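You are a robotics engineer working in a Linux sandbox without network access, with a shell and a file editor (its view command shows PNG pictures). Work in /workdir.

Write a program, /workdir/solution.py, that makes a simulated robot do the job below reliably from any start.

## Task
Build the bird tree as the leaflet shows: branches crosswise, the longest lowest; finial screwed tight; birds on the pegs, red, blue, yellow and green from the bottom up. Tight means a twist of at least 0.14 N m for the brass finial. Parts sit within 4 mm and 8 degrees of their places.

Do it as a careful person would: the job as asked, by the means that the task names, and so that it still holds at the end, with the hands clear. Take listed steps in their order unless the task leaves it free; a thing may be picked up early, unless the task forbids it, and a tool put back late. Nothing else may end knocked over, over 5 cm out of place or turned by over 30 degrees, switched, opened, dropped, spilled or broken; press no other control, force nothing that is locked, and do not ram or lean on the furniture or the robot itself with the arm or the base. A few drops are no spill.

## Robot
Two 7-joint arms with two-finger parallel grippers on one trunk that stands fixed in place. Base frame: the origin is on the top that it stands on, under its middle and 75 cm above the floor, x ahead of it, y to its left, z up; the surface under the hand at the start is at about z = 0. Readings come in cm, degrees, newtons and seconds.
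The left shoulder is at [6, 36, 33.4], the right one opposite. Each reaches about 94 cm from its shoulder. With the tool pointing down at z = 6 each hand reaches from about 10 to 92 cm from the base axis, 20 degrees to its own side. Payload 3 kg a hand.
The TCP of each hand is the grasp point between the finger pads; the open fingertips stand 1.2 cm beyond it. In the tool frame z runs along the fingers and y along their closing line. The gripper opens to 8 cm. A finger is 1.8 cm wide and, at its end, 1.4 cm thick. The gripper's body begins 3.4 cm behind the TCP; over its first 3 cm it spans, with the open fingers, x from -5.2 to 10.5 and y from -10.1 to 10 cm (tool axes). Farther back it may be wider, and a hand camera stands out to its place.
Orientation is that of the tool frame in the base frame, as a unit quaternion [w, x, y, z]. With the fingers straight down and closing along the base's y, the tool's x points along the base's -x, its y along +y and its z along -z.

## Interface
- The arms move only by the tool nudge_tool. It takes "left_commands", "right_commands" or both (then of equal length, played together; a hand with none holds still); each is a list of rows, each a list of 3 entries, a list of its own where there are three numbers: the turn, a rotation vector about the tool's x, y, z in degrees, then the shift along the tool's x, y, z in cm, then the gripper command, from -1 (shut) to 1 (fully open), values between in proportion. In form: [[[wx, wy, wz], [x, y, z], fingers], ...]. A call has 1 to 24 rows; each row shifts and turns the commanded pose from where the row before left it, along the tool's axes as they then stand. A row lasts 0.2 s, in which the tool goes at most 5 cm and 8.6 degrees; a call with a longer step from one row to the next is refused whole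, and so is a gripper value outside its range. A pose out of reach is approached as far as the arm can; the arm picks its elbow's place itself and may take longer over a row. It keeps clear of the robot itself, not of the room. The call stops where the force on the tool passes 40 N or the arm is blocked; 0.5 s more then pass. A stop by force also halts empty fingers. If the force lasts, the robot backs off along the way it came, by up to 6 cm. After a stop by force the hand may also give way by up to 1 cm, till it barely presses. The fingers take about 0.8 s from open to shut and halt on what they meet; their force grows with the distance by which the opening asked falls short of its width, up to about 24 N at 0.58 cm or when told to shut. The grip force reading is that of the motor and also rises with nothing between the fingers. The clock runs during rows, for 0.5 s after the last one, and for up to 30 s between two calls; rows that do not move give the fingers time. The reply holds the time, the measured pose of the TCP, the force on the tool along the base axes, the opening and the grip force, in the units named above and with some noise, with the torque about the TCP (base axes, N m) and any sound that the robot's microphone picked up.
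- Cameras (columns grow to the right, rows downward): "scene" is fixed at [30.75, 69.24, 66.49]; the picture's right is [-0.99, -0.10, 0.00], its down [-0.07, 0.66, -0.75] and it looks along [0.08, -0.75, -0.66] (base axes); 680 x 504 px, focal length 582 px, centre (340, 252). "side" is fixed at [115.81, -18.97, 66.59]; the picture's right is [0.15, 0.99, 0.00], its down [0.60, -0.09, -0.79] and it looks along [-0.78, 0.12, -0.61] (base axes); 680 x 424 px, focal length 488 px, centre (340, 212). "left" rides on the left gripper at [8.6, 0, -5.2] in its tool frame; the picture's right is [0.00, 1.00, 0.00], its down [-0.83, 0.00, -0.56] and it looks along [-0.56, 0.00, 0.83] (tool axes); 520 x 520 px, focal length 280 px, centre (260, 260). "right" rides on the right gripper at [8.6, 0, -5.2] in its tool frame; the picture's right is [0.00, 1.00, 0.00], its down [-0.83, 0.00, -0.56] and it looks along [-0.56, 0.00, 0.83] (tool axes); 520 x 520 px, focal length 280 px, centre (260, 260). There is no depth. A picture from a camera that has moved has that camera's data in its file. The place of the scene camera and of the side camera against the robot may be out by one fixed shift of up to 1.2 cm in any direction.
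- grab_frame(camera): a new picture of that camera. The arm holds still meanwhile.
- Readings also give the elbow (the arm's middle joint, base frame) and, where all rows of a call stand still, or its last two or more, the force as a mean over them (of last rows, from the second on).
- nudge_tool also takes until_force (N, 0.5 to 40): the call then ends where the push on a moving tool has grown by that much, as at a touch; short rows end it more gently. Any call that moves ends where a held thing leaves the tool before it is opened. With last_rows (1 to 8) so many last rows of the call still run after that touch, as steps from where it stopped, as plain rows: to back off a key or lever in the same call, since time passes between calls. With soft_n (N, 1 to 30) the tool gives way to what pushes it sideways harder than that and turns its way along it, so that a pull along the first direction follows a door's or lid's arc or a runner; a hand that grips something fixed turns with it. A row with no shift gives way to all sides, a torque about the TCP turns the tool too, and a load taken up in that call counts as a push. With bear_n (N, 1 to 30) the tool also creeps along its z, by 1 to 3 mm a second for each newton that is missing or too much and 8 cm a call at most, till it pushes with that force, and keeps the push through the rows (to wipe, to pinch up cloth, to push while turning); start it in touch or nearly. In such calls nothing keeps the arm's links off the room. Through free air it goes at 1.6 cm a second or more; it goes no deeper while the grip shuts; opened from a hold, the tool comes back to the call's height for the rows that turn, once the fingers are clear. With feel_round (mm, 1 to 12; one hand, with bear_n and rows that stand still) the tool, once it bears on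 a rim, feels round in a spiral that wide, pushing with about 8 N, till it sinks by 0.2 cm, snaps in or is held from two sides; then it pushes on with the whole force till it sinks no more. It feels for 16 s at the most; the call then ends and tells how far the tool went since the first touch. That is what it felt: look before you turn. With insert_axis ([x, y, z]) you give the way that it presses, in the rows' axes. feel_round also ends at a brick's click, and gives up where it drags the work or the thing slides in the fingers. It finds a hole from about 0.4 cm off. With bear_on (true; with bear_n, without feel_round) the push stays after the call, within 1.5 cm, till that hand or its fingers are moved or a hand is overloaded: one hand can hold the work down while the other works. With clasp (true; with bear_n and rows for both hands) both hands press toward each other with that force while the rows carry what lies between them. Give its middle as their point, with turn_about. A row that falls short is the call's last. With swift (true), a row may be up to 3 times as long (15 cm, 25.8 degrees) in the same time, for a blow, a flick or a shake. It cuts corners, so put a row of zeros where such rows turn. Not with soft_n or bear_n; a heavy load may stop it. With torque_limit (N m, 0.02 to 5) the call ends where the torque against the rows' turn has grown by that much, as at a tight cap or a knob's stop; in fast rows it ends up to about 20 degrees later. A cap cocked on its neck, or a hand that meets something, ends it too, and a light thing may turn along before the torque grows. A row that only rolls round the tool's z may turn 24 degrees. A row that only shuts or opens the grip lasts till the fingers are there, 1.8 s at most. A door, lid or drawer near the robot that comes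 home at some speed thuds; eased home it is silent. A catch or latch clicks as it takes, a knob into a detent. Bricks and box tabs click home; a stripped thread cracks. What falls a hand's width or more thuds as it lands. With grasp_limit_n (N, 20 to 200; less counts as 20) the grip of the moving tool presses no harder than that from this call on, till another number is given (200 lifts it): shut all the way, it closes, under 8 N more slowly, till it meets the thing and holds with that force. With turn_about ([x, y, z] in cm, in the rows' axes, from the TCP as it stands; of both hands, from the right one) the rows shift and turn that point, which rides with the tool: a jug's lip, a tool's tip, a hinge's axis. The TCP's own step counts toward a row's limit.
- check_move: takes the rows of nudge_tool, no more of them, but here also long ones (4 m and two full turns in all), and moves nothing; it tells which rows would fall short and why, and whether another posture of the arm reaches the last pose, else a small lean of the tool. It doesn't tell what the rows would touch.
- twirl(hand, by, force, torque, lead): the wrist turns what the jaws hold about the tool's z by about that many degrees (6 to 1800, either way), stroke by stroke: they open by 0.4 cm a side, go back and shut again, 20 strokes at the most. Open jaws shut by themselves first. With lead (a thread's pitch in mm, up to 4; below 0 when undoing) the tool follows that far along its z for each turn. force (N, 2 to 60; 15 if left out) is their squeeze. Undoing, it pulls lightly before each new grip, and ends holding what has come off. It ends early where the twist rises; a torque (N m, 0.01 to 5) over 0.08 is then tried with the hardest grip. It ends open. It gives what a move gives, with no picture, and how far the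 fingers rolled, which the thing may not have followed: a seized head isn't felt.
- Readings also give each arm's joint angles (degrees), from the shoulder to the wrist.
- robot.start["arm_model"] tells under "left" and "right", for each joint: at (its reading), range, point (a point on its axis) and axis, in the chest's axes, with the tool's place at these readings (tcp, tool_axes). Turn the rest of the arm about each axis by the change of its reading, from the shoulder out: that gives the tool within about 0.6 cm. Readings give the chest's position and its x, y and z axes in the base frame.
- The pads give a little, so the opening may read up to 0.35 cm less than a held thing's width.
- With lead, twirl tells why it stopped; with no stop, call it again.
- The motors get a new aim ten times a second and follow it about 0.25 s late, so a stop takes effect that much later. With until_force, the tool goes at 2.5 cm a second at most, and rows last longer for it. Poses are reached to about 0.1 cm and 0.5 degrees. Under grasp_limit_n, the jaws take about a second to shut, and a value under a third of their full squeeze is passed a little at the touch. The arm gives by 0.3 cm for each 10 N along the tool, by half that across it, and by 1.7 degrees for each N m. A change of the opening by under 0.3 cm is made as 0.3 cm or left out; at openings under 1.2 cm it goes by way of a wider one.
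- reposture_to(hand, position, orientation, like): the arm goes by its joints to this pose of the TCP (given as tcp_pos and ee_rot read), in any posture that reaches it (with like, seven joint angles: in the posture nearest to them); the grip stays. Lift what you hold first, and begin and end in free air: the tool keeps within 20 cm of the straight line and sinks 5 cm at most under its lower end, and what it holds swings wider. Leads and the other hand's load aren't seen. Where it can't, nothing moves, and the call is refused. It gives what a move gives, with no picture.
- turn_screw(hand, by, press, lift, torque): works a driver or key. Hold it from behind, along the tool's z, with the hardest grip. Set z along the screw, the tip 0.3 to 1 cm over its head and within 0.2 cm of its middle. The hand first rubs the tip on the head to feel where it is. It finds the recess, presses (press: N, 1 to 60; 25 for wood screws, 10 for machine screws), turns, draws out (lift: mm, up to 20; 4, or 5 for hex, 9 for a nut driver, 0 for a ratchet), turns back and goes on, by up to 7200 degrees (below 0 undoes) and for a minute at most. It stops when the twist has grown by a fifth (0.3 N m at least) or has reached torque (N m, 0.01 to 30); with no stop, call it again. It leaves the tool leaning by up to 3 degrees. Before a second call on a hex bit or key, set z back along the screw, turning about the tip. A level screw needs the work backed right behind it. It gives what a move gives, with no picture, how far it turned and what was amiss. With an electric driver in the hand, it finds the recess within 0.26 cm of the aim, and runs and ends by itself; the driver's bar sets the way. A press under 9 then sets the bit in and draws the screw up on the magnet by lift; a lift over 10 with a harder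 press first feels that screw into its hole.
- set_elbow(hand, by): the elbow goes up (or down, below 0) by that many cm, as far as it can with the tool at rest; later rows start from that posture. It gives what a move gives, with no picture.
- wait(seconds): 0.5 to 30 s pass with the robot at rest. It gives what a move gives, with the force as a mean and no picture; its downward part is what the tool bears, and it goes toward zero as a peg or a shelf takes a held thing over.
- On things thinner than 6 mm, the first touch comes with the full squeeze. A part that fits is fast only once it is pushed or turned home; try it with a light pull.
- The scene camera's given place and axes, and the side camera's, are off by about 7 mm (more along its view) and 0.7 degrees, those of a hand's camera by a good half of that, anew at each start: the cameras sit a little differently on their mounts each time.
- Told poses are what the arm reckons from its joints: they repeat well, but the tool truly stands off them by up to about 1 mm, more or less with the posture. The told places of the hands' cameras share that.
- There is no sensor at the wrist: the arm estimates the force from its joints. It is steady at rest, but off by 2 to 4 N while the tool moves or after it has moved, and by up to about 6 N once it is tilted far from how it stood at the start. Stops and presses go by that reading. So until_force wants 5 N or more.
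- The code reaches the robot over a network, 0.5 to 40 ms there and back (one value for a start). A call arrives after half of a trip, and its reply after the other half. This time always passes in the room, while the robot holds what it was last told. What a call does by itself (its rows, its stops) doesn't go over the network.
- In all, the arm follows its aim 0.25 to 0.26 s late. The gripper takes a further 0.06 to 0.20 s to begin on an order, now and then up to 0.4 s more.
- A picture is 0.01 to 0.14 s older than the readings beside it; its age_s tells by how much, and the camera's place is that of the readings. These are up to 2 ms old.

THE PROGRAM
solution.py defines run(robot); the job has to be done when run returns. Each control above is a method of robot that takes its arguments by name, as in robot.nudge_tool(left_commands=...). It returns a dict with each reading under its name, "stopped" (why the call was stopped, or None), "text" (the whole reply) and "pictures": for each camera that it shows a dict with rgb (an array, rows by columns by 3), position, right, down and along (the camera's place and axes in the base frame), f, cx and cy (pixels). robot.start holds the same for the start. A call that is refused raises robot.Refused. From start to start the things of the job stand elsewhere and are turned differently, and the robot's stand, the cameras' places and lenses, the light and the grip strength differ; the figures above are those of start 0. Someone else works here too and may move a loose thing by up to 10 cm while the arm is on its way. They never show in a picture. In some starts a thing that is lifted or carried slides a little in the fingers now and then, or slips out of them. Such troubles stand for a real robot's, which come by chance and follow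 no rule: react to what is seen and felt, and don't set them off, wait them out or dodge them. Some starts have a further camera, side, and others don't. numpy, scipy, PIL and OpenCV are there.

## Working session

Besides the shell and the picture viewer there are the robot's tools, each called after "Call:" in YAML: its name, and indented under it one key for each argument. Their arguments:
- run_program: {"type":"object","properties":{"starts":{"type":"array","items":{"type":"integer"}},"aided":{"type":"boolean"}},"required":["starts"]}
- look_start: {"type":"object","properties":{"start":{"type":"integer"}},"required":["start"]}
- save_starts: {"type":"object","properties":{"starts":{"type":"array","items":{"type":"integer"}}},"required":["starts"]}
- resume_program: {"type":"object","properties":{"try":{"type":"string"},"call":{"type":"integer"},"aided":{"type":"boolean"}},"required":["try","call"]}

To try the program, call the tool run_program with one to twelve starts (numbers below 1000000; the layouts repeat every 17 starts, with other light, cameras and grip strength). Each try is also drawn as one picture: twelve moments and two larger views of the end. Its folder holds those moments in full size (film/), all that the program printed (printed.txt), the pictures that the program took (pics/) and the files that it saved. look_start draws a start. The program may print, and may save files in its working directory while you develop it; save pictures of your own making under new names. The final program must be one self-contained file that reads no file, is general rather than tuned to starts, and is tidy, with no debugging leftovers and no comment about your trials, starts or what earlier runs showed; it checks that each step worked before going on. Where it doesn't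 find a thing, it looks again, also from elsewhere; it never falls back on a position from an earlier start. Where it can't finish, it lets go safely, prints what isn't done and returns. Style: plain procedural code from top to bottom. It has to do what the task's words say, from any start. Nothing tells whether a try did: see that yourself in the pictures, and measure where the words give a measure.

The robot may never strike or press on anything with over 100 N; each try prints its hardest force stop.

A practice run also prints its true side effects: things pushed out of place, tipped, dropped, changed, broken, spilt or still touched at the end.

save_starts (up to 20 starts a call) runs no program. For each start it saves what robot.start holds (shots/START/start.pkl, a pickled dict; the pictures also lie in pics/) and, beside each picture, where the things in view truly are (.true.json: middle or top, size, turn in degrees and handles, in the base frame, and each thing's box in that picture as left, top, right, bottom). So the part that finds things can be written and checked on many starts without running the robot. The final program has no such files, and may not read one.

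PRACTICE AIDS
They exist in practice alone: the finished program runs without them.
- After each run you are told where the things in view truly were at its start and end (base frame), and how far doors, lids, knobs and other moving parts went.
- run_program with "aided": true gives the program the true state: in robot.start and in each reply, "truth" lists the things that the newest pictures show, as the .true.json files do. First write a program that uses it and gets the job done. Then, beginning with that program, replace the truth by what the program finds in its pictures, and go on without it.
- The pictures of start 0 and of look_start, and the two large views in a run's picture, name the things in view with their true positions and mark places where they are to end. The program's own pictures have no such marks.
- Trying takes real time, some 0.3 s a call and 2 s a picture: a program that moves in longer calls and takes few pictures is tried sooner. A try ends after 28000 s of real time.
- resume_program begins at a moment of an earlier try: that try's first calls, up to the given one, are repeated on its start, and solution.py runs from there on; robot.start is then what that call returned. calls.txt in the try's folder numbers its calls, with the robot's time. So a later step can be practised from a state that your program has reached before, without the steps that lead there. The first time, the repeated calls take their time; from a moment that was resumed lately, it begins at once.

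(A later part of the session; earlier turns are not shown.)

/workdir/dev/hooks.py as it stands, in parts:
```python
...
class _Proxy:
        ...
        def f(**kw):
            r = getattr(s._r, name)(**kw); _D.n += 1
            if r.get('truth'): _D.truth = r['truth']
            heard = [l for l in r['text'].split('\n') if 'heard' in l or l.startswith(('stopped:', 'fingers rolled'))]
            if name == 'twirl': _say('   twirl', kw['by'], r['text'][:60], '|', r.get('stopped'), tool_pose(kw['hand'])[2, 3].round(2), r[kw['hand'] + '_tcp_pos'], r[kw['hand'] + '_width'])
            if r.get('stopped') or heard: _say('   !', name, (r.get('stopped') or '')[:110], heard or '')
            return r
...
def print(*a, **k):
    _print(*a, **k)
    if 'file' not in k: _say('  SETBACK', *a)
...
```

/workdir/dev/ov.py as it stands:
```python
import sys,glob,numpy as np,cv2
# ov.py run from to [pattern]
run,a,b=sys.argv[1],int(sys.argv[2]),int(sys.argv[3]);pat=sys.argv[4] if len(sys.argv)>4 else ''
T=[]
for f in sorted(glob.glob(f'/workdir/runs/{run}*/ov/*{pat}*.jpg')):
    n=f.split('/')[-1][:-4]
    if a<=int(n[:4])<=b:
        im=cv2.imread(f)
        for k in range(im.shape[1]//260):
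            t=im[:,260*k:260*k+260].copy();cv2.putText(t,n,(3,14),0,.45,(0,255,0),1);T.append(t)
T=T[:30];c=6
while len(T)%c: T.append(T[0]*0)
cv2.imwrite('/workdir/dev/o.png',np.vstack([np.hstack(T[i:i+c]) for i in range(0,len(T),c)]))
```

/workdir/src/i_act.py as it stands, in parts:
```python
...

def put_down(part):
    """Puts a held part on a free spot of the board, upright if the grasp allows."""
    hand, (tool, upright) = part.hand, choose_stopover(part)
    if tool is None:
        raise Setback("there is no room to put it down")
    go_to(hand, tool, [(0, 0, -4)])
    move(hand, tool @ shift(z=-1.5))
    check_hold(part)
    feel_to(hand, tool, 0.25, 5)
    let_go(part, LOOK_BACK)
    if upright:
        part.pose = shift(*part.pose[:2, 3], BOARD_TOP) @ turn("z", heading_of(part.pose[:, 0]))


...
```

```bash
cd /workdir; tail -qn1 runs/015_*/log.txt | cut -c1-80; sed -n 1,200p runs/015_start31/log.txt | grep -v "search" | awk '!/feel/ || ++n%6==1' | cut -c1-200 | head -70
```

```text
[1242 1772s] END real 3270 cpu 202 MB 414 []
[752 1245s] END real 2194 cpu 199 MB 414 []
[644 1097s] END real 1995 cpu 157 MB 414 []
[629 1010s] END real 1961 cpu 150 MB 414 []
[1408 2231s] END real 6105 cpu 176 MB 414 ['finial', 'first red bird', 'second r
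[670 1147s] END real 2084 cpu 169 MB 413 []
[719 1161s] END real 2165 cpu 175 MB 414 []
[1525 1892s] END real 2239 cpu 269 MB 414 ['23 cm branch', 'spacer 2', '20 cm br
[59 72s] === stem [-10.78 -37.09   2.72] lean 91 real 217
[59 72s]   grasp right w1.2 g0.7 c4.4 (-10.8 -27.1 2.8 h90 t-9 r-0)  [2s]
[64 108s]   refit stem q0.80/0.80 moved [-0.04  0.04 -0.1 ] rot 1 err[-0.02 -0.07 -0.02] l90.2/90 h-170/-102.0
[64 108s]   grasp right w1.2 g1.1 c3.6 (-10.8 -27.1 3.0 h90 t0 r-8)  [0s]
[66 113s]   feel (-10.8 -27.1 3.0 h90 t0 r-8) short 0.00 off [-0.03  0.03  0.04] F [0.4, -2.1, -0.5] w3.0
[69 116s]   in hand q0.57 w1.12 d[ 0.04 -0.04 -0.09] r[ 0.09  0.61 -0.04] err[-0.03 -0.02  0.15] l89.6/90 h177/-179.0
[69 116s]   mount
[69 116s]   seat (-0.0 0.4 11.8 h-90 t-89 r-0) drop 0.0
[74 121s]   in hand q0.62 w1.12 d[ 0.01 -0.    0.06] r[ 1.8  -0.03 -0.04] err[-0.02  0.08  0.14] l0.1/1 h-88/-91.0
[74 121s]   mate q0.89 d[ 0.03  0.03 -0.  ] r[ 0.    0.   -0.15] 
[74 121s]   seat (-0.0 0.5 11.8 h-92 t-89 r-0) drop 0.0
[77 125s]    ! nudge_tool stopped in row 5 (right hand): the force on the tool changed by as much as was asked; the commanded pose now l 
[78 126s]   in hand q0.65 w1.12 d[-0.1   0.03  0.  ] r[-2.95  0.93  0.08] err[0.03 0.12 0.05] l0.9/1 h-93/-93.0
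[81 128s]    ! nudge_tool stopped in row 5 (right hand): the force on the tool changed by as much as was asked; the commanded pose now l 
[82 130s]   in hand q0.64 w1.12 d[-0.11 -0.    0.01] r[ 0.79  0.11 -0.19] err[ 0.03  0.07 -0.02] l0.3/1 h-90/-93.0
[85 132s]    ! nudge_tool stopped in row 5 (right hand): the force on the tool changed by as much as was asked; the commanded pose now l 
[86 133s]   in hand q0.75 w1.12 d[0.04 0.03 0.01] r[-2.67  0.43 -0.12] err[-0.01  0.08  0.22] l0.7/0 h-93/-93.0
[89 135s]    ! nudge_tool stopped in row 4 (right hand): the force on the tool changed by as much as was asked; the commanded pose now l 
[90 137s]   in hand q0.71 w1.12 d[ 0.07  0.04 -0.03] r[-3.49  0.26 -0.08] err[0.02 0.09 0.16] l0.4/1 h-94/-93.0
[93 139s]    ! nudge_tool stopped in row 5 (right hand): the force on the tool changed by as much as was asked; the commanded pose now l 
[94 140s]   in hand q0.64 w1.12 d[-0.1   0.02 -0.01] r[-1.83 -0.01 -0.11] err[-0.04  0.16 -0.01] l0.2/1 h-92/-93.0
[97 142s]    ! nudge_tool stopped in row 5 (right hand): the force on the tool changed by as much as was asked; the commanded pose now l 
[97 144s]   feel (-0.1 0.4 12.9 h-92 t-89 r-0) short 1.19 off [-0.01 -0.01  1.19] F [-0.8, -3.4, 0.3] w1.12
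[98 144s]   in hand q0.61 w1.12 d[-0.1  0.   0. ] r[ 0.2  -0.01 -0.15] err[ 0.04  0.18 -0.02] l0.2/1 h-90/-93.0
[101 146s]    ! nudge_tool stopped in row 5 (right hand): the force on the tool changed by as much as was asked; the commanded pose now l 
[102 147s]   in hand q0.67 w1.12 d[-0.1   0.03 -0.01] r[-2.74  0.1  -0.06] err[-0.03  0.15 -0.01] l0.3/1 h-93/-93.0
[105 149s]    ! nudge_tool stopped in row 4 (right hand): the force on the tool changed by as much as was asked; the commanded pose now l 
[106 151s]   in hand q0.66 w1.12 d[-0.12  0.04  0.01] r[-3.96  0.33 -0.04] err[-0.01  0.09 -0.03] l0.5/1 h-94/-93.0
[109 153s]    ! nudge_tool stopped in row 4 (right hand): the force on the tool changed by as much as was asked; the commanded pose now l 
[110 154s]   in hand q0.64 w1.12 d[-0.1   0.04 -0.03] r[-3.57  0.07  0.  ] err[-0.02  0.18 -0.02] l0.3/1 h-94/-93.0
[113 156s]    ! nudge_tool stopped in row 4 (right hand): the force on the tool changed by as much as was asked; the commanded pose now l 
[114 158s]   in hand q0.67 w1.12 d[-0.1   0.03 -0.02] r[-2.87 -0.08 -0.03] err[ 0.    0.17 -0.03] l0.3/1 h-93/-93.0
[117 160s]    ! nudge_tool stopped in row 4 (right hand): the force on the tool changed by as much as was asked; the commanded pose now l 
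[118 161s]   in hand q0.65 w1.12 d[-0.1   0.03 -0.03] r[-2.99 -0.04  0.01] err[-0.02  0.1  -0.03] l0.3/1 h-93/-93.0
[121 163s]    ! nudge_tool stopped in row 4 (right hand): the force on the tool changed by as much as was asked; the commanded pose now l 
[121 164s]   feel (-0.3 0.6 12.9 h-92 t-89 r-0) short 1.18 off [0.01 0.06 1.18] F [0.9, -2.0, 1.4] w1.12
[122 164s]   in hand q0.61 w1.12 d[-0.1   0.02 -0.01] r[-1.39  0.1   0.02] err[ 0.06  0.18 -0.02] l0.6/0 h-92/-93.0
[125 166s]    ! nudge_tool stopped in row 5 (right hand): the force on the tool changed by as much as was asked; the commanded pose now l 
[126 168s]   in hand q0.65 w1.12 d[-0.1   0.03 -0.04] r[-3.17 -0.1   0.03] err[ 0.03  0.15 -0.04] l0.3/1 h-93/-93.0
[129 170s]    ! nudge_tool stopped in row 5 (right hand): the force on the tool changed by as much as was asked; the commanded pose now l 
[130 171s]   in hand q0.64 w1.12 d[-0.09  0.03 -0.01] r[-3.41  0.32  0.06] err[ 0.02  0.17 -0.  ] l0.2/1 h-94/-93.0
[133 174s]    ! nudge_tool stopped in row 4 (right hand): the force on the tool changed by as much as was asked; the commanded pose now l 
[134 175s]   in hand q0.71 w1.12 d[0.01 0.02 0.02] r[-1.86  0.07  0.  ] err[0.01 0.07 0.07] l0.3/1 h-92/-93.0
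[137 177s]    ! nudge_tool stopped in row 5 (right hand): the force on the tool changed by as much as was asked; the commanded pose now l 
[138 178s]   in hand q0.67 w1.12 d[-0.09  0.03  0.01] r[-2.77  0.23  0.06] err[0.03 0.08 0.  ] l0.2/1 h-93/-93.0
[139 180s]   SETBACK stem: it would not go on
[140 181s]   mount
[140 181s]   seat (0.1 -0.5 11.8 h88 t-89 r-0) drop 0.0
[145 187s]   in hand q0.66 w1.12 d[-0.1  -0.01  0.02] r[ 0.82 -0.73  0.05] err[-0.04 -0.11  0.04] l0.9/1 h91/87.0
[145 187s]   mate q0.90 d[-0.03 -0.07  0.01] r[0.   0.   0.12] 
[145 187s]   seat (0.0 -0.6 11.9 h87 t-90 r-0) drop 0.0
[148 190s]    ! nudge_tool stopped in row 6 (right hand): the force on the tool changed by as much as was asked; the commanded pose now l 
[149 191s]   in hand q0.67 w1.12 d[-0.02 -0.   -0.01] r[ 0.16 -0.12  0.08] err[-0.02 -0.02 -0.09] l0.4/0 h90/87.0
[152 193s]    ! nudge_tool stopped in row 5 (right hand): the force on the tool changed by as much as was asked; the commanded pose now l 
[152 195s]   feel (0.2 -0.6 13.0 h87 t-90 r-0) short 1.05 off [ 0.03 -0.04  1.05] F [-2.0, 0.3, -1.5] w1.12
[153 195s]   in hand q0.66 w1.12 d[-0.01 -0.   -0.01] r[ 0.15 -0.12  0.11] err[-0.04 -0.1  -0.05] l0.2/0 h90/86.0
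[156 197s]    ! nudge_tool stopped in row 5 (right hand): the force on the tool changed by as much as was asked; the commanded pose now l 
[157 199s]   in hand q0.65 w1.12 d[-0.01 -0.   -0.01] r[ 0.34 -0.2   0.18] err[-0.04 -0.11 -0.  ] l0.6/1 h90/86.0
[160 201s]    ! nudge_tool stopped in row 6 (right hand): the force on the tool changed by as much as was asked; the commanded pose now l 
[161 202s]   in hand q0.68 w1.12 d[-0.01 -0.01  0.  ] r[ 0.23 -0.11  0.25] err[-0.08 -0.08 -0.06] l0.2/0 h90/86.0
[164 204s]    ! nudge_tool stopped in row 7 (right hand): the force on the tool changed by as much as was asked; the commanded pose now l 
[165 206s]   in hand q0.67 w1.12 d[-0.01 -0.   -0.01] r[ 0.38 -0.31 -0.01] err[-0.09 -0.11  0.01] l0.4/1 h90/86.0
[168 208s]    ! nudge_tool stopped in row 5 (right hand): the force on the tool changed by as much as was asked; the commanded pose now l 
[169 210s]   in hand q0.68 w1.12 d[-0. -0. -0.] r[ 0.35 -0.4   0.05] err[-0.07 -0.08 -0.07] l0.6/1 h90/86.0
[172 212s]    ! nudge_tool stopped in row 6 (right hand): the force on the tool changed by as much as was asked; the commanded pose now l 
[173 214s]   in hand q0.68 w1.12 d[-0. -0. -0.] r[ 0.15 -0.49  0.06] err[-0.07 -0.13 -0.05] l0.6/1 h90/86.0
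[176 216s]    ! nudge_tool stopped in row 5 (right hand): the force on the tool changed by as much as was asked; the commanded pose now l 
[176 217s]   feel (0.3 -0.6 13.0 h87 t-90 r-0) short 1.03 off [-0.    0.06  1.02] F [-3.9, 0.4, -1.2] w1.12
[177 217s]   in hand q0.66 w1.12 d[ 0. -0. -0.] r[ 0.06 -0.47  0.08] err[-0.04 -0.09 -0.07] l0.3/0 h90/86.0
[180 219s]    ! nudge_tool stopped in row 5 (right hand): the force on the tool changed by as much as was asked; the commanded pose now l 
```

```bash
cd /workdir && cat > dev/sm.py <<'EOF'
"sm.py runprefix: per part, the trials of each mount, put-downs (P), searches (S), pick-ups (g) and setbacks (!)"
import sys,glob,re
for d in sorted(glob.glob(f'/workdir/runs/{sys.argv[1]}*')):
    out=[];inm=False
    for l in open(d+'/log.txt'):
        b=l.split('] ',1)[-1].strip()
        if b.startswith('==='):
            n=b[4:].split(' [')[0].split(' lost')[0].replace(' cm branch','br').replace('spacer ','sp').replace('first ','1').replace('second ','2').replace(' bird','');out.append([n[:7]]);inm=False
        elif b=='mount': out[-1].append(0);inm=True
        elif b.startswith('feel') and inm: k=max(i for i,x in enumerate(out[-1]) if isinstance(x,int));out[-1][k]+=1
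        elif b=='put_down': out[-1].append('P');inm=False
        elif b=='search': out[-1].append('S');inm=False
        elif b.startswith('grasp'): inm=False
        elif b.startswith('SETBACK') and out: out[-1].append('!')
        elif b.startswith('seated False'): out[-1].append('?')
    print(d.split('/')[-1],' '.join(p[0]+':'+''.join(f'{x},' if isinstance(x,int) and x else '' if x==0 else x for x in p[1:]).rstrip(',')[:30] for p in out))
EOF
cat > dev/lg.sh <<'EOF'
#!/bin/bash
# lg.sh run_start from to  : log lines between calls, without the touch stops
awk -F'[[ ]' -v a=$2 -v b=$3 '$2>=a && $2<=b' /workdir/runs/$1*/log.txt | grep -v "changed by as much" | sed -E 's/ +/ /g; s/\[ /[/g; s/ [0-9]+s\]/]/; s/([ [-])0\./\1./g' | cut -c1-${4:-170}
EOF
chmod +x dev/lg.sh; python dev/sm.py 015
```

```text
015_start17 stem:13 sp1:2 23br:2 sp2:2 20br:2 sp3:16,!16,!16,!!16,!16,!16,!16,!! 15br:2 sp4:2 12br:2 finial:1 1red:!!P1 2red:!!P3 1blue:!S1 2blue:1 1yellow:P1 2yellow:S1 1green:1 2green:1 look ov:!
015_start19 stem:5 sp1:!S2 23br:2 sp2:2 20br:2 sp3:2 15br:!!2 sp4:2 12br:2 finial:P1 1red:P!SPP1 2red:1 1blue:P1 2blue:1 1yellow:1 2yellow:1 1green:1 2green:!P1 look ov:?!
015_start20 stem:4 sp1:2 23br:2 sp2:2 20br:2 sp3:2 15br:2 sp4:2 12br:2 finial:1 1red:1 2red:!P1 1blue:P1 2blue:1 1yellow:1 2yellow:1 1green:P!1 2green:1 look ov:!
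015_start21 stem:2 sp1:2 23br:2 sp2:2 20br:2 sp3:!!2 15br:2 sp4:2 12br:2 finial:!!!!PP1 1red:1 2red:1 1blue:1 2blue:1 1yellow:1 2yellow:1 1green:1 2green:1 look ov:!
015_start23 stem:2,?? sp1:P2 23br:!2 sp2:2 20br:2 sp3:2 15br:2 sp4:2 12br:2 finial:2,!16,!16,!16,!16,!8,!5,!S!S!S
015_start24 stem:2 sp1:2 23br:2 sp2:2 20br:S!!!!P!P!P2 sp3:2 15br:2 sp4:2 12br:2 finial:PP1 1red:1 2red:1 1blue:1 2blue:P1 1yellow:1 2yellow:1 1green:P1 2green:1 look ov:!
015_start27 stem:16,!2 sp1:P2 23br:2 sp2:!2 20br:2 sp3:2 15br:2 sp4:2 12br:!!P2 finial:1 1red:1 2red:!!P1 1blue:1 2blue:1,? 1yellow:P1 2yellow:1 1green:1 2green:1 look ov:!
015_start31 stem:16,!16,!16,!16,!P2 sp1:2 23br:!S!S!S!S!S!S!S!S!S!S!S!S!S!S!S
```

```bash
cd /workdir && dev/lg.sh 015_start23 59 100 | head -24; grep -n "=== finial" runs/015_start23/log.txt; dev/lg.sh 015_start23 0 2000 200 | grep -A32 "=== finial"
```

```text
[59] === stem [-10.83 -37.03 2.54] lean 90 real 210
[59] grasp right w1.2 g0.9 c3.8 (-10.8 -26.9 3.1 h90 t10 r-7) [3s]
[64] refit stem q0.78/0.78 moved [.02 -.04 -.02] rot 1 err[-.01 -.09 .05] l90.0/90 h-179/-79.0
[64] grasp right w1.2 g0.9 c3.5 (-10.7 -27.0 3.0 h90 t10 r-8) [0s]
[67] feel (-10.7 -27.0 3.0 h90 t10 r-8) short .00 off [.02 -.02 . ] F [-1.6, 1.5, -2.1] w2.64
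[70] in hand q0.51 w1.15 d[-.02 .05 -.13] r[.29 -.15 -.1 ] err[.06 -.09 .08] l90.0/90 h180/180.0
[70] mount
[70] seat (0.0 .4 11.9 h-90 t-80 r-0) drop .0
[75] in hand q0.75 w1.15 d[.02 .01 -.02] r[.06 .24 -.09] err[-.06 .04 .07] l0.1/0 h-90/-89.0
[75] mate q0.92 d[-.08 -.02 .08] r[. . -.01] 
[75] seat (-.0 .3 11.9 h-90 t-80 r-0) drop .0
[78] feel (-.0 .3 13.0 h-90 t-80 r-0) short .00 off [.01 .01 -.02] F [1.3, .5, -.6] w1.15
[79] in hand q0.74 w1.15 d[-. . -.02] r[-.1 -.24 -.08] err[-.07 .08 .06] l0.2/0 h-90/-89.0
[80] feel (-.0 .3 11.6 h-90 t-80 r-0) short .31 off [.06 .03 .3 ] F [1.4, 1.5, .6] w1.15
[86] mate q0.89 d[.04 .01 -.06] r[. . .05] 
[86] seated False q0.54 d[-.04 .06 .02] r[-.08 .07 -3.47] err[-.07 .02 .04] l0.1/0 h-3/-90.0
[88] mate q0.87 d[.05 .02 .08] r[. . .12] 
[88] seated False q0.53 d[.09 -. .02] r[-.01 -.48 1.68] err[.1 -.02 .12] l0.5/0 h2/-90.0
[90] mate q0.88 d[.03 .03 -.01] r[. . -.13] 
[90] seated True q0.55 d[.02 .03 .01] r[.43 -.19 1.27] err[.07 .04 .11] l0.5/0 h1/-90.0
[90] === spacer 1 [-7.6 36.15 1.2 ] lean 0 real 285
[90] grasp left w3.0 g0.1 c6.9 (-7.6 36.1 2.9 h150 t-7 r0) stand [4s]
[96] refit spacer 1 q0.93/0.93 moved [.02 -.01 . ] rot 0 err[.03 .01 . ] l0.0/0 h0/-84.0
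[96] grasp left w3.0 g0.1 c6.4 (-7.6 36.1 2.9 h150 t-7 r0) stand [1s]
165:[333 500s] === finial [16.23 22.9   0.  ] lean 0 real 796
[333] === finial [16.23 22.9 . ] lean 0 real 796
[333] grasp right w2.4 g0.4 c2.7 (16.2 22.9 1.8 h-150 t0 r0) [2s]
[338] refit finial q0.87/0.87 moved [-.05 -.07 . ] rot 0 
[338] grasp right w2.4 g0.4 c2.4 (16.2 22.8 1.8 h-150 t-0 r0) [0s]
[340] feel (16.2 22.8 1.8 h-150 t-0 r0) short .00 off [-.01 .05 -.01] F [.3, 1.8, .5] w4.25
[343] in hand q0.81 w2.39 d[-.05 .03 -.1 ] r[.26 .01 -.25] 
[343] mount
[343] seat (-.1 -.0 22.7 h-105 t-0 r-0) drop .0
[347] in hand q0.84 w2.39 d[.01 . .01] r[-.2 -.39 -.57] 
[347] mate q0.59 d[-.07 -.13 .03] r[.22 -.27 -.27] err[. -.11 .08] l0.5/0 h-1/-90.0
[347] seat (-.2 -.1 22.7 h-106 t-0 r-0) drop .0
[350] feel (-.2 -.1 23.1 h-106 t-0 r-0) short .15 off [.03 .04 .14] F [1.5, 1.5, 2.5] w2.39
[351] in hand q0.75 w2.39 d[.01 -. . ] r[-.19 -.07 -.12] 
[352] feel (-.2 -.1 22.7 h-106 t-0 r-0) short .55 off [.07 .07 .54] F [1.5, 1.3, 2.4] w2.39
[352] screw_tight
[353] twirl 720 time: 572.9
[353] ! twirl ['fingers rolled: 720.0']
[354] twirl 720 time: 623.4
[354] ! twirl ['fingers rolled: 720.0']
[355] twirl 720 time: 679.8
[355] ! twirl the twist at the wrist rose to the torque asked for ['fingers rolled: 683.0', 'stopped: the twist at the wrist rose to the torque asked for']
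[356] twirl -720 time: 750.3
[356] ! twirl ['fingers rolled: -720.0']
[357] twirl -720 time: 813.5
[357] ! twirl ['fingers rolled: -720.0']
[358] twirl -720 time: 877.1
[358] ! twirl ['fingers rolled: -720.0']
[359] twirl -720 time: 913.0
[359] ! twirl it turns too hard, or the strokes slip, at about .27 N m ['fingers rolled: -168.0', 'stopped: it turns too hard, or the strokes slip, at about .27 N m']
[361] SETBACK finial: it did not screw down tight
[361] mount
[361] seat (-.2 -.1 22.7 h-166 t0 r0) drop .0
[365] in hand q0.65 w2.33 d[.07 .01 .61] r[.5 1.71 -.27] 
```

View /workdir/runs/015_start23/film.png

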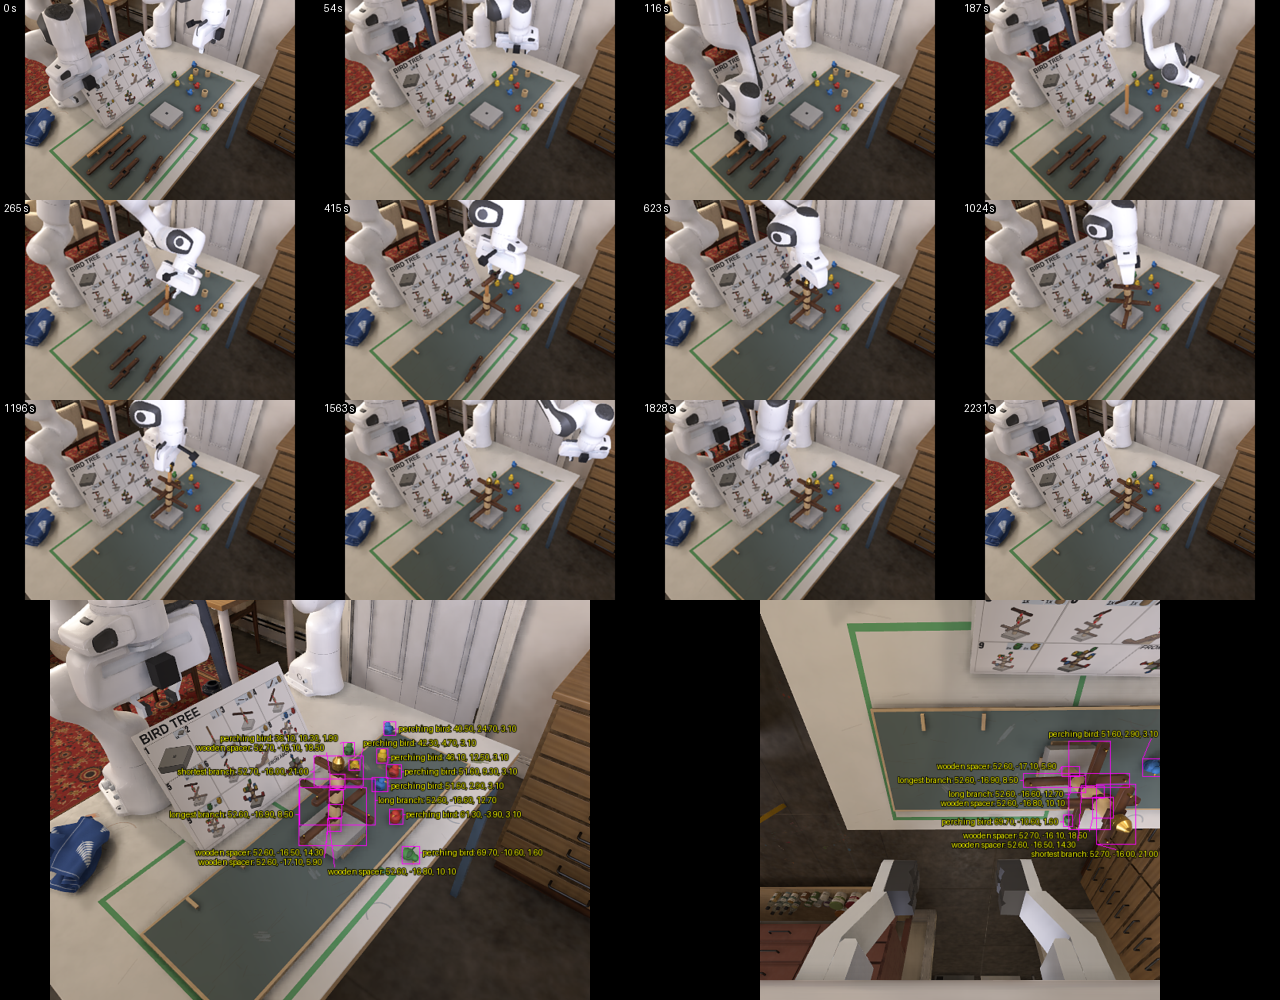

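```bash
cd /workdir && for d in runs/015_*; do echo $d; grep -B2 -A24 "screw_tight$" $d/log.txt | head -24 | awk '/feel/{printf "%s | ", $0} /^.*\| /{ } {if ($0 ~ / \| /) {n=split($0,a," \\| "); printf "%s ;; ", a[n]}} /fingers rolled/{match($0,/rolled: [-0-9.]*/); printf "%s ", substr($0,RSTART,RLENGTH)}' | sed -E 's/ +/ /g; s/the twist at the wrist rose to the torque asked for/TIGHT/; s/F \[[^]]*\]//g' | cut -c1-520; echo; done; dev/lg.sh 015_start23 361 1000 | grep -v "^\[[0-9]*\] in hand" | awk '!/feel/ || ++n%8==1' | head -30
```

```text
runs/015_start17
[885 1108s] feel (0.0 -0.0 22.9 h-165 t-1 r0) short 0.00 off [0.01 0.02 0.11]  w2.38 | None 23.03 [42.06, -3.23, 22.78] 3.84 ;; rolled: 720.0 None 22.78 [42.03, -3.27, 22.62] 3.83 ;; rolled: 720.0 None 22.62 [42.09, -3.26, 22.47] 3.85 ;; rolled: 720.0 TIGHT 22.47 [42.14, -3.18, 22.47] 3.81 ;; rolled: 63.0 

runs/015_start19
[373 544s] feel (0.0 -0.0 22.9 h-91 t-1 r-0) short 0.00 off [-0.01 -0.02 0.09]  w2.45 | None 22.97 [52.63, -17.1, 22.66] 3.91 ;; rolled: 720.0 None 22.66 [52.71, -17.0, 22.52] 3.79 ;; rolled: 720.0 None 22.52 [52.56, -17.03, 22.38] 3.79 ;; rolled: 720.0 TIGHT 22.38 [52.55, -17.01, 22.37] 3.72 ;; rolled: 18.0 

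runs/015_start20
[322 478s] feel (0.0 -0.2 22.9 h-90 t-0 r0) short 0.00 off [0.01 0.02 0.11]  w2.46 | None 23.03 [52.54, -17.22, 22.77] 3.84 ;; rolled: 720.0 None 22.77 [52.64, -17.03, 22.58] 3.84 ;; rolled: 720.0 None 22.58 [52.62, -16.92, 22.26] 3.84 ;; rolled: 720.0 TIGHT 22.26 [52.58, -16.91, 22.25] 3.78 ;; rolled: 12.0 

runs/015_start21
[366 543s] feel (0.0 -0.0 22.9 h-16 t1 r0) short 0.00 off [0.02 0.01 0.1 ]  w2.4 | None 22.99 [52.56, -16.99, 22.8] 3.8 ;; rolled: 720.0 None 22.8 [52.67, -17.0, 22.55] 3.84 ;; rolled: 720.0 TIGHT 22.55 [52.69, -16.87, 22.32] 3.76 ;; rolled: 676.0 [385 710s] feel (-0.2 26.4 2.9 h167 t-30 r0) short 0.00 off [-0. -0.03 0.01]  w4.56 | 

runs/015_start23
[352 524s] feel (-0.2 -0.1 22.7 h-106 t-0 r-0) short 0.55 off [0.07 0.07 0.54]  w2.39 | None 23.27 [52.49, -17.07, 23.13] 3.81 ;; rolled: 720.0 None 23.13 [52.48, -17.03, 22.97] 3.81 ;; rolled: 720.0 TIGHT 22.97 [52.48, -17.02, 22.92] 3.81 ;; rolled: 683.0 None 22.92 [52.33, -16.96, 23.25] 3.78 ;; rolled: -720.0 None 23.25 [52.35, -16.9, 23.52] 3.78 ;; rolled: -720.0 

runs/015_start24
[371 573s] feel (0.1 0.1 23.0 h-105 t-1 r-1) short 0.00 off [ 0.02 -0.01 0.03]  w2.43 | None 23.02 [52.5, -16.95, 22.85] 3.84 ;; rolled: 720.0 None 22.85 [52.51, -16.88, 22.66] 3.91 ;; rolled: 720.0 None 22.66 [52.32, -16.92, 22.44] 3.76 ;; rolled: 720.0 TIGHT 22.44 [52.34, -16.94, 22.43] 3.69 ;; rolled: 12.0 

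runs/015_start27
[422 608s] feel (0.0 0.1 23.0 h-90 t-0 r-0) short 0.00 off [0.02 0.03 0.1 ]  w2.38 | None 23.07 [52.45, -16.96, 22.75] 3.78 ;; rolled: 720.0 None 22.75 [52.45, -16.94, 22.54] 3.78 ;; rolled: 720.0 TIGHT 22.54 [52.37, -17.05, 22.33] 3.78 ;; rolled: 701.0 [441 786s] feel (9.8 16.0 3.8 h155 t-22 r-7) short 0.00 off [ 0.07 -0.01 0.04]  w5.29 | 

runs/015_start31

[361] SETBACK finial: it did not screw down tight
[361] mount
[361] seat (-.2 -.1 22.7 h-166 t0 r0) drop .0
[365] mate q0.29 d[. . .] r[. . .] 
[365] seat (-.2 -.1 23.3 h-167 t2 r1) drop .0
[368] feel (-.2 -.1 23.7 h-167 t2 r1) short 2.28 off [.49 .2 2.22] F [.8, -.2, 5.0] w2.36
[400] ! nudge_tool stopped in row 4 (right hand): the force on the tool passed its limit at 41 N (the readings are from after the 
[400] feel (0.0 .0 23.7 h-167 t2 r1) short 2.24 off [.41 .17 2.2 ] F [-.9, 3.2, 8.3] w2.36
[408] ! nudge_tool stopped in row 4 (right hand): the force on the tool passed its limit at 44 N (the readings are from after the 
[416] ! nudge_tool stopped in row 3 (right hand): the force on the tool passed its limit at 40 N (the readings are from after the 
[420] ! nudge_tool stopped in row 3 (right hand): the force on the tool passed its limit at 40 N (the readings are from after the 
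[424] ! nudge_tool stopped in row 3 (right hand): the force on the tool passed its limit at 40 N (the readings are from after the 
[430] SETBACK finial: it would not go on
[431] mount
[431] seat (-.1 -.1 23.3 h-137 t2 r0) drop .0
[435] mate q0.24 d[. . .] r[. . .] 
[435] seat (-.2 -.2 23.2 h-136 t2 r0) drop .0
[438] feel (-.2 -.2 23.6 h-136 t2 r0) short 2.40 off [.32 .25 2.37] F [-2.1, .5, 2.2] w2.36
[446] ! nudge_tool stopped in row 4 (right hand): the force on the tool passed its limit at 42 N (the readings are from after the 
[454] ! nudge_tool stopped in row 4 (right hand): the force on the tool passed its limit at 42 N (the readings are from after the 
[458] ! nudge_tool stopped in row 4 (right hand): the force on the tool passed its limit at 42 N (the readings are from after the 
[462] ! nudge_tool stopped in row 3 (right hand): the force on the tool passed its limit at 41 N (the readings are from after the 
[466] ! nudge_tool stopped in row 4 (right hand): the force on the tool passed its limit at 43 N (the readings are from after the 
[470] ! nudge_tool stopped in row 3 (right hand): the force on the tool passed its limit at 41 N (the readings are from after the 
[470] feel (-.0 -.0 23.6 h-136 t2 r0) short 2.39 off [.43 .19 2.35] F [-.1, 1.9, 8.2] w2.36
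[474] ! nudge_tool stopped in row 4 (right hand): the force on the tool passed its limit at 43 N (the readings are from after the 
[478] ! nudge_tool stopped in row 3 (right hand): the force on the tool passed its limit at 42 N (the readings are from after the 
[482] ! nudge_tool stopped in row 3 (right hand): the force on the tool passed its limit at 42 N (the readings are from after the 
[486] ! nudge_tool stopped in row 3 (right hand): the force on the tool passed its limit at 42 N (the readings are from after the 
[490] ! nudge_tool stopped in row 3 (right hand): the force on the tool passed its limit at 42 N (the readings are from after the 
```

```bash
cd /workdir && for s in 17 19 20 21 24 27; do echo == $s; awk '/=== spacer 1/{exit} {print}' runs/015_start$s/log.txt | grep -v "changed by" | grep -v -E "grasp|refit|=== |seated" | sed -E 's/ +/ /g; s/\[ /[/g; s/ [0-9]+s\]/]/; s/([ [-])0\./\1./g; s/F \[.*//' | awk '/mount/{m=1;k=0;next} m{k++; if(k<=6 && k!=1) print; else if(/feel/) {split($0,a,"short "); printf "%s ", substr(a[2],1,4)}} END{print ""}' | cut -c1-150; done
```

```text
== 17
[74] in hand q0.60 w1.13 d[-.02 -.01 .01] r[.58 .84 .01] err[.11 -.15 -.09] l0.7/1 h136/135.0
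[74] mate q0.94 d[.04 -.01 -.02] r[. . .06] 
[74] seat (0.0 -.2 11.8 h89 t-89 r-0) drop .0
[77] feel (0.0 -.2 12.9 h89 t-89 r-0) short 1.01 off [.05 . 1.01] 
[78] in hand q0.58 w1.13 d[-. -.01 -.01] r[.51 -.14 .05] err[.05 -.13 -.11] l0.2/2 h136/134.0
.99  .97  .92  .85  .99  1.00 1.00 1.00 1.02 .91  .00  1.13 
== 19
[74] in hand q0.57 w1.15 d[-.03 .02 .02] r[-4.28 .02 .9 ] err[.08 -.04 -.04] l0.1/0 h-94/-92.0
[74] mate q0.93 d[.01 -.02 -.04] r[. . -.08] 
[74] seat (-.0 .4 11.8 h-89 t-79 r0) drop .0
[77] feel (-.0 .4 12.9 h-89 t-79 r0) short .95 off [-.01 .04 .95] 
[78] in hand q0.59 w1.15 d[-.01 .02 -.04] r[-1.28 -.09 .08] err[-.03 -.01 -.1 ] l0.1/0 h-91/-88.0
1.08 .99  .00  .27  
== 20
[74] in hand q0.66 w1.14 d[.04 .03 -.1 ] r[-3.38 -.35 .07] err[-.03 .17 -.01] l0.3/1 h-93/-93.0
[74] mate q0.89 d[-.09 .02 -.01] r[. . .03] 
[74] seat (-.1 .2 11.7 h-89 t-89 r-0) drop .0
[77] feel (-.1 .2 12.8 h-89 t-89 r-0) short .89 off [. -.03 .89] 
[78] in hand q0.63 w1.14 d[-.01 -.03 . ] r[3.2 .01 -.17] err[-.04 .11 -.04] l0.2/1 h-87/-89.0
.98  .00  .00  
== 21
[75] in hand q0.84 w1.16 d[-.04 . -.01] r[-.05 .22 -.04] err[-.02 .15 .25] l0.4/0 h-90/-90.0
[75] mate q0.93 d[-.01 -.01 -.02] r[. . -.12] 
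[75] seat (0.0 .2 11.5 h-91 t-90 r0) drop .0
[78] feel (0.0 .2 12.6 h-91 t-90 r0) short .00 off [-. .02 .01] 
[79] in hand q0.87 w1.16 d[. -. .02] r[-.03 .23 .03] err[.01 .1 .3 ] l0.2/0 h-90/-90.0
.54  
== 24
[74] in hand q0.36 w1.14 d[.05 -.03 .06] r[.32 -.51 -.01] err[-.03 -.12 -. ] l0.9/1 h-180/-180.0
[74] mate q0.92 d[.05 -.05 .01] r[. . -.13] 
[74] seat (0.7 -.0 12.1 h178 t-70 r-0) drop .0
[77] feel (0.7 -.0 13.2 h178 t-70 r-0) short .00 off [.03 . -.04] 
[78] in hand q0.42 w1.14 d[.02 .02 .04] r[-.14 .46 -.11] err[. -.1 -.02] l0.5/0 h180/180.0
.00  
== 27
[74] in hand q0.85 w1.15 d[-.02 .01 -.02] r[-.12 .37 -.08] err[-.02 .05 -. ] l0.4/0 h-90/-92.0
[74] mate q0.94 d[.01 -.05 .01] r[. . .05] 
[74] seat (0.1 .5 11.8 h-89 t-89 r0) drop .0
[77] feel (0.1 .5 12.9 h-89 t-89 r0) short .94 off [-.02 .02 .94] 
[78] in hand q0.82 w1.15 d[. .01 . ] r[.29 -.08 -.21] err[-.04 .06 .04] l0.1/0 h-90/-91.0
1.06 1.07 .94  1.08 .96  1.07 1.07 1.06 1.04 1.05 1.06 1.06 .97  1.05 1.06 [145] in hand q0.84 w1.15 d[.04 . .05] r[.04 -.85 -.04] err[.03 .02 -.02] l
[145] mate q0.84 d[.06 .07 .05] r[. . .08] 
[145] seat (0.0 -.6 11.8 h91 t-90 r0) drop .0
[148] feel (0.0 -.6 12.9 h91 t-90 r0) short .00 off [.01 . .02] 
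[149] in hand q0.85 w1.15 d[. . -.01] r[-.18 .14 .06] err[.07 -. -.02] l0.2/0 h90/89.0
.00  
```

```bash
cd /workdir && awk '/=== spacer 3/{m=1} /=== 15 cm/{exit} m{print}' runs/015_start17/log.txt | grep -v "changed by" | sed -E 's/ +/ /g; s/\[ /[/g; s/ [0-9]+s\]/]/; s/([ [-])0\./\1./g; s/F \[.*//' | awk '/mount/{m=1;k=0} !m{print} m{k++; if(k<=7 && k>2 && n<2 || /SETBACK|put_down/) print; else if(/feel/ && n<2) {split($0,a,"short "); printf "%s ", substr(a[2],1,4)}} /SETBACK/{n++}' | cut -c1-150; awk '/=== 15 cm/{exit} {print}' runs/015_start17/log.txt | tail -22 | sed -E 's/ +/ /g; s/\[ /[/g; s/ [0-9]+s\]/]/; s/([ [-])0\./\1./g; s/F \[.*//' | cut -c1-150
```

```text
[235] === spacer 3 [12.59 36.17 1.2 ] lean 0 real 571
[235] grasp left w3.0 g0.1 c3.0 (12.6 36.1 2.9 h135 t-52 r0) [2s]
[241] refit spacer 3 q0.70/0.70 moved [.01 .04 . ] rot 0 err[-. .02 . ] l0.0/0 h0/140.0
[241] grasp left w3.0 g0.3 c2.6 (13.0 35.9 3.2 h135 t-52 r0) [1s]
[243] feel (13.0 35.9 3.2 h135 t-52 r0) short .00 off [.08 -.03 .02] 
[246] in hand q0.55 w2.91 d[. .01 .02] r[-.1 -.86 -1.09] err[-.02 -.01 -.02] l1.2/0 h1/140.0
[251] in hand q0.54 w2.91 d[-.31 .04 -.16] r[.07 -12.47 -.29] err[.06 -.2 -.18] l12.8/2 h-106/33.0
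[251] mate q0.63 d[.09 .03 -.03] r[.55 .04 .28] err[.03 .1 -.05] l1.5/1 h44/135.0
[251] seat (-.2 -.3 14.4 h28 t-66 r-3) drop 2.0
[254] feel (-.0 -.5 22.0 h28 t-66 r-3) short 1.05 off [.04 .02 1.05] 
[255] in hand q0.56 w2.91 d[-.03 -. -.03] r[.1 -.16 -.06] err[.02 -.25 -.22] l1.5/13 h-106/33.0
1.04 1.77 1.81 1.06 1.04 1.01 1.72 1.81 1.79 1.79 1.06 1.00 .99  .98  1.00 [316] SETBACK spacer 3: it would not go on
[321] in hand q0.55 w2.9 d[-.04 . -.05] r[.21 -.71 -.37] err[-.1 -.2 -.24] l1.9/13 h-136/3.0
[321] mate q0.60 d[-.2 .15 .04] r[-.96 -.27 -.19] err[.08 .07 -.01] l0.7/0 h44/135.0
[321] seat (-.1 .0 14.5 h-2 t-66 r-2) drop 3.0
[324] feel (-.0 -.0 22.1 h-2 t-66 r-2) short .98 off [-. -.05 .98] 
[325] in hand q0.62 w2.9 d[-.01 . -. ] r[.16 -.27 -.12] err[-.11 -.24 -.24] l1.1/13 h-136/2.0
1.78 1.78 1.76 1.72 .96  1.73 1.80 1.81 1.78 1.80 1.72 .96  .98  1.71 1.75 [386] SETBACK spacer 3: it would not go on
[456] SETBACK spacer 3: it would not go on
[458] SETBACK spacer 3: a move was refused: it found no way there; nothing moved
[528] SETBACK spacer 3: it would not go on
[598] SETBACK spacer 3: it would not go on
[668] SETBACK spacer 3: it would not go on
[738] SETBACK spacer 3: it would not go on
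[740] SETBACK spacer 3: a move was refused: it found no way there; nothing moved
[740] SETBACK spacer 3: a move was refused: it found no way there; nothing moved
[769] SETBACK spacer 3: it has turned in the fingers
[755] feel (0.4 -.3 22.1 h119 t-65 r1) short .98 off [-.01 . .98] 
[756] in hand q0.51 w2.89 d[. .01 .01] r[.06 .66 -.23] err[.29 -.04 -.18] l0.9/12 h-15/126.0
[759] ! nudge_tool stopped in row 11 (left hand): the force on the tool changed by as much as was asked; the commanded pose now l 
[759] feel (0.3 -.2 22.1 h119 t-65 r1) short .97 off [.07 .02 .97] 
[760] in hand q0.57 w2.89 d[.02 -.01 .01] r[.32 .22 .23] err[.21 -.03 -.18] l0.7/12 h-15/126.0
[763] ! nudge_tool stopped in row 6 (left hand): the force on the tool changed by as much as was asked; the commanded pose now li 
[763] feel (0.2 -.3 22.1 h119 t-65 r1) short 1.69 off [-.03 .04 1.69] 
[764] in hand q0.59 w2.89 d[.02 -.01 . ] r[.23 .14 .14] err[.25 -.13 -.16] l0.8/12 h-15/126.0
[767] ! nudge_tool stopped in row 11 (left hand): the force on the tool changed by as much as was asked; the commanded pose now l 
[767] feel (0.2 -.4 22.1 h119 t-65 r1) short .96 off [.02 .05 .96] 
[768] in hand q0.54 w2.89 d[.05 -.03 .31] r[.45 11.87 .89] err[-.02 . -.29] l12.1/12 h-15/126.0
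[769] SETBACK spacer 3: it has turned in the fingers
[769] mount
[769] seat (0.1 -.6 14.7 h90 t-53 r1) drop .0
[774] in hand q0.56 w2.89 d[. -.01 -.04] r[.32 -1.14 .72] err[.03 -.01 -.21] l1.7/2 h-45/97.0
[774] mate q0.62 d[-.02 .04 -.09] r[-.2 -.37 -.28] err[.02 .02 -.05] l0.3/0 h45/135.0
[774] seat (0.1 -.6 14.6 h89 t-54 r3) drop .0
[777] feel (0.1 -.5 22.2 h89 t-54 r3) short .00 off [-.08 -.03 -.01] 
[778] in hand q0.53 w2.89 d[. -.02 -.01] r[-.01 -.35 .48] err[.03 -.08 -.25] l1.0/2 h-46/97.0
[780] feel (0.1 -.6 14.6 h89 t-54 r3) short .00 off [.08 -. -.08] 
[786] mate q0.48 d[.05 .03 -.02] r[-.6 .26 .77] err[.12 -.06 -.06] l0.9/0 h45/135.0
[786] seated True q0.65 d[.04 .11 .07] r[.63 -.54 -. ] err[.05 -.01 .01] l0.2/0 h45/96.0
```

```bash
cd /workdir && python dev/ov.py 015_start17 246 256 && python -c "
import cv2;im=cv2.imread('dev/o.png');print(im.shape)"
```

```text
(260, 1560, 3)
```

View /workdir/dev/o.png

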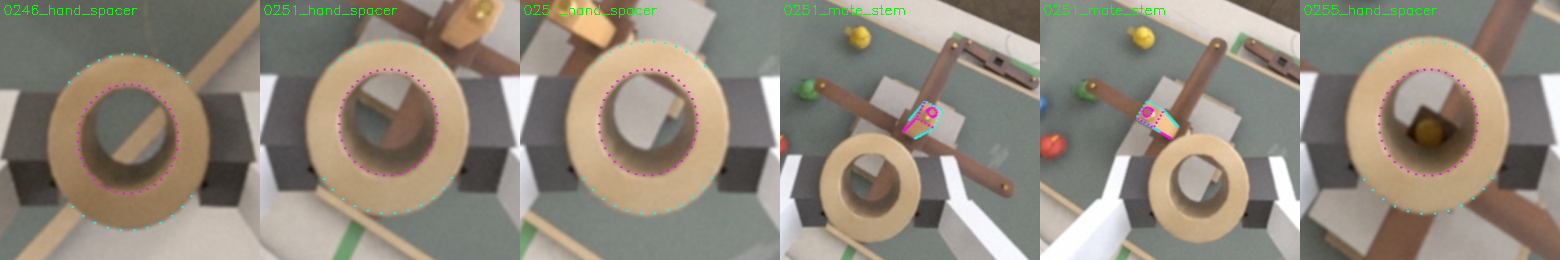

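```bash
cd /workdir && f(){ dev/lg.sh $1 $2 $3 150 | sed -E 's/F \[.*//' | grep -v -E "${4:-zzz}"; }; grep -h -B3 "refused" runs/015_start27/log.txt | cut -c1-120 | grep -v "in hand"; echo; awk '/=== 20 cm/{m=1} /=== spacer 3/{exit} m{print}' runs/015_start24/log.txt | sed -E 's/ +/ /g; s/\[ /[/g; s/ [0-9]+s\]/]/; s/([ [-])0\./\1./g; s/F \[.*//' | grep -v "changed by" | cut -c1-140 | head -32; echo; awk '/=== finial/{m=1} /screw_tight/{exit} m{print}' runs/015_start21/log.txt | grep -E "===|grasp|SETB|refit|put_down$" | sed -E 's/ +/ /g; s/\[ /[/g; s/ [0-9]+s\]/]/; s/([ [-])0\./\1./g; s/F \[.*//' | cut -c1-120
```

```text
[371 534s]   mount
[371 534s]   seat (-3.1 1.5 20.3 h-10 t-162 r-89) drop 0.0
[371 534s]   SETBACK 12 cm branch: a move was refused: it found no way there; nothing moved
[371 534s]   mount
[371 534s]   seat (-3.1 1.5 20.3 h-10 t-162 r-89) drop 0.0
[371 534s]   SETBACK 12 cm branch: a move was refused: it found no way there; nothing moved
--
[470 823s]   mount
[470 823s]   seat (-0.3 -10.4 10.2 h23 t-35 r0) drop 0.0
[470 823s]   SETBACK second red bird: a move was refused: it found no way there; nothing moved
[470 823s]   mount
[470 823s]   seat (-0.3 -10.4 10.2 h23 t-35 r0) drop 0.0
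[470 823s]   SETBACK second red bird: a move was refused: it found no way there; nothing moved

[164] === 20 cm branch lost real 436
[164] search
[172] search done None 
[172] grasp right w1.8 g1.0 c3.6 (1.9 -21.4 2.9 h90 t-20 r-2) [1s]
[177] refit 20 cm branch q0.84/0.84 moved [-. .07 -.02] rot 3 err[-.01 -.01 -.06] l0.6/0 h90/90.0
[177] grasp right w1.8 g1.0 c3.3 (1.8 -21.3 2.9 h90 t-30 r1) [1s]
[179] feel (1.8 -21.3 2.9 h90 t-30 r1) short .00 off [-.01 -.03 .05] 
[182] in hand q0.71 w1.71 d[. -.02 .02] r[-.03 -.01 .03] err[-.07 .04 -.11] l0.5/0 h90/90.0
[182] mount
[182] seat (2.8 .0 13.1 h-179 t-30 r-0) drop 2.0
[182] SETBACK 20 cm branch: no free way for the right arm
[182] mount
[182] seat (-2.7 -.1 13.1 h1 t-30 r0) drop 2.0
[182] SETBACK 20 cm branch: no free way for the right arm
[182] mount
[182] seat (2.8 .0 13.1 h-179 t-30 r-0) drop 2.0
[182] SETBACK 20 cm branch: no free way for the right arm
[182] mount
[182] seat (-2.7 -.1 13.1 h1 t-30 r0) drop 2.0
[182] SETBACK 20 cm branch: no free way for the right arm
[182] mount
[182] seat None
[182] put_down
[182] SETBACK 20 cm branch: no free way for the right arm
[182] mount
[182] seat None
[182] put_down
[182] SETBACK 20 cm branch: no free way for the right arm
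[182] mount
[182] seat None
[182] put_down
[186] feel (-7.6 35.6 3.0 h120 t-30 r-0) short .00 off [-.02 .03 .06] 

[311] === finial [13.76 15.58 1.34] lean 95 real 714
[311] grasp right w2.4 g0.4 c11.5 (15.2 15.6 1.6 h-1 t20 r0) stand [2s]
[312] SETBACK finial: it is out of the right arm's reach
[312] grasp right w2.4 g0.4 c13.5 (15.2 15.6 1.6 h-1 t20 r0) stand [2s]
[313] SETBACK finial: it is out of the right arm's reach
[313] grasp left w2.4 g0.4 c11.1 (15.2 15.6 1.6 h-1 t20 r0) stand [2s]
[315] SETBACK finial: it is out of the left arm's reach
[315] grasp left w2.4 g0.4 c13.1 (15.2 15.6 1.6 h-1 t20 r0) stand [1s]
[316] SETBACK finial: it is out of the left arm's reach
[316] grasp right w2.4 g0.4 c13.6 (15.1 15.6 1.6 h179 t-5 r0) lay [4s]
[321] refit finial q0.72/0.72 moved [-.04 -.02 -. ] rot 0 
[321] grasp right w2.4 g0.4 c12.5 (15.1 15.5 1.6 h179 t-5 r0) lay [0s]
[326] put_down
[332] grasp right w2.4 g0.4 c9.5 (10.8 -17.8 2.9 h29 t27 r0) stand [1s]
[337] refit finial q0.83/0.83 moved [.23 -.31 -.1 ] rot 3 
[337] grasp right w2.4 g0.3 c10.2 (10.7 -18.3 3.0 h31 t35 r0) stand [1s]
[342] put_down
[348] grasp right w2.4 g0.3 c3.9 (10.5 -18.0 2.7 h30 t0 r0) [2s]
[353] refit finial q0.86/0.86 moved [.09 .03 . ] rot 150 
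[353] grasp right w2.4 g0.3 c3.1 (10.6 -18.0 2.7 h30 t0 r0) [0s]
```

```bash
cd /workdir && awk '/=== 23 cm/{m=1} m{print}' runs/015_start31/log.txt | head -12 | sed -E 's/ +/ /g; s/\[ /[/g; s/ [0-9]+s\]/]/; s/([ [-])0\./\1./g; s/F \[.*//' | cut -c1-150; n=$(ls runs/015_start31/pics/*.png | wc -l); echo $n; ls runs/015_start31/film | tr '\n' ' '; grep -n "" runs/015_start31/calls.txt | sed -n '3,5p'
```

```text
[417] === 23 cm branch [-5.51 -29.99 1.21] lean 0 real 887
[417] grasp right w1.8 g1.0 c4.1 (-5.5 -32.7 2.9 h90 t-30 r-0) [1s]
[422] refit 23 cm branch q0.78/0.78 moved [.02 .01 -.02] rot 0 err[.01 . -.09] l0.1/0 h90/90.0
[422] grasp right w1.8 g1.0 c3.9 (-5.5 -32.7 2.9 h90 t-30 r-0) [1s]
[424] feel (-5.5 -32.7 2.9 h90 t-30 r-0) short .00 off [-.01 -.04 -. ] 
[427] in hand q0.70 w1.72 d[.03 -.04 .04] r[.03 . -.29] err[.01 .1 -.06] l0.1/0 h90/90.0
[427] mount
[427] seat (-.0 2.8 8.9 h-90 t-30 r-0) drop 6.0
[428] ! reposture_to stopped (right hand): the held thing left the tool; the commanded pose is now the measured one 
[428] SETBACK 23 cm branch: stopped (right hand): the held thing left the tool; the commanded pose is now the measured one
[429] search
[502] SETBACK 23 cm branch: it was not found
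606
00_0s.png 01_57s.png 02_126s.png 03_196s.png 04_302s.png 05_467s.png 06_643s.png 07_884s.png 08_1092s.png 09_1345s.png 10_1574s.png 11_1892s.png 3:3 4.5 s grab_frame
4:4 4.5 s grab_frame
5:5 7.4 s reposture_to
```

```bash
cd /workdir && ls runs/015_start31/pics/*.png | sed 's/.*\///' | sort -n | awk -F_ '$1>=422 && $1<=445' | tr '\n' ' '; python - <<'EOF'
import cv2,glob,numpy as np
fs=sorted(glob.glob('/workdir/runs/015_start31/pics/*.png'),key=lambda f:int(f.split('/')[-1].split('_')[0]))
fs=[f for f in fs if 429<=int(f.split('/')[-1].split('_')[0])<=440][:3]
cv2.imwrite('/workdir/dev/o.png',np.hstack([cv2.imread(f) for f in fs]))
EOF
```

```text
425_left.png 431_right.png 433_right.png 438_right.png 440_right.png 443_right.png 
```

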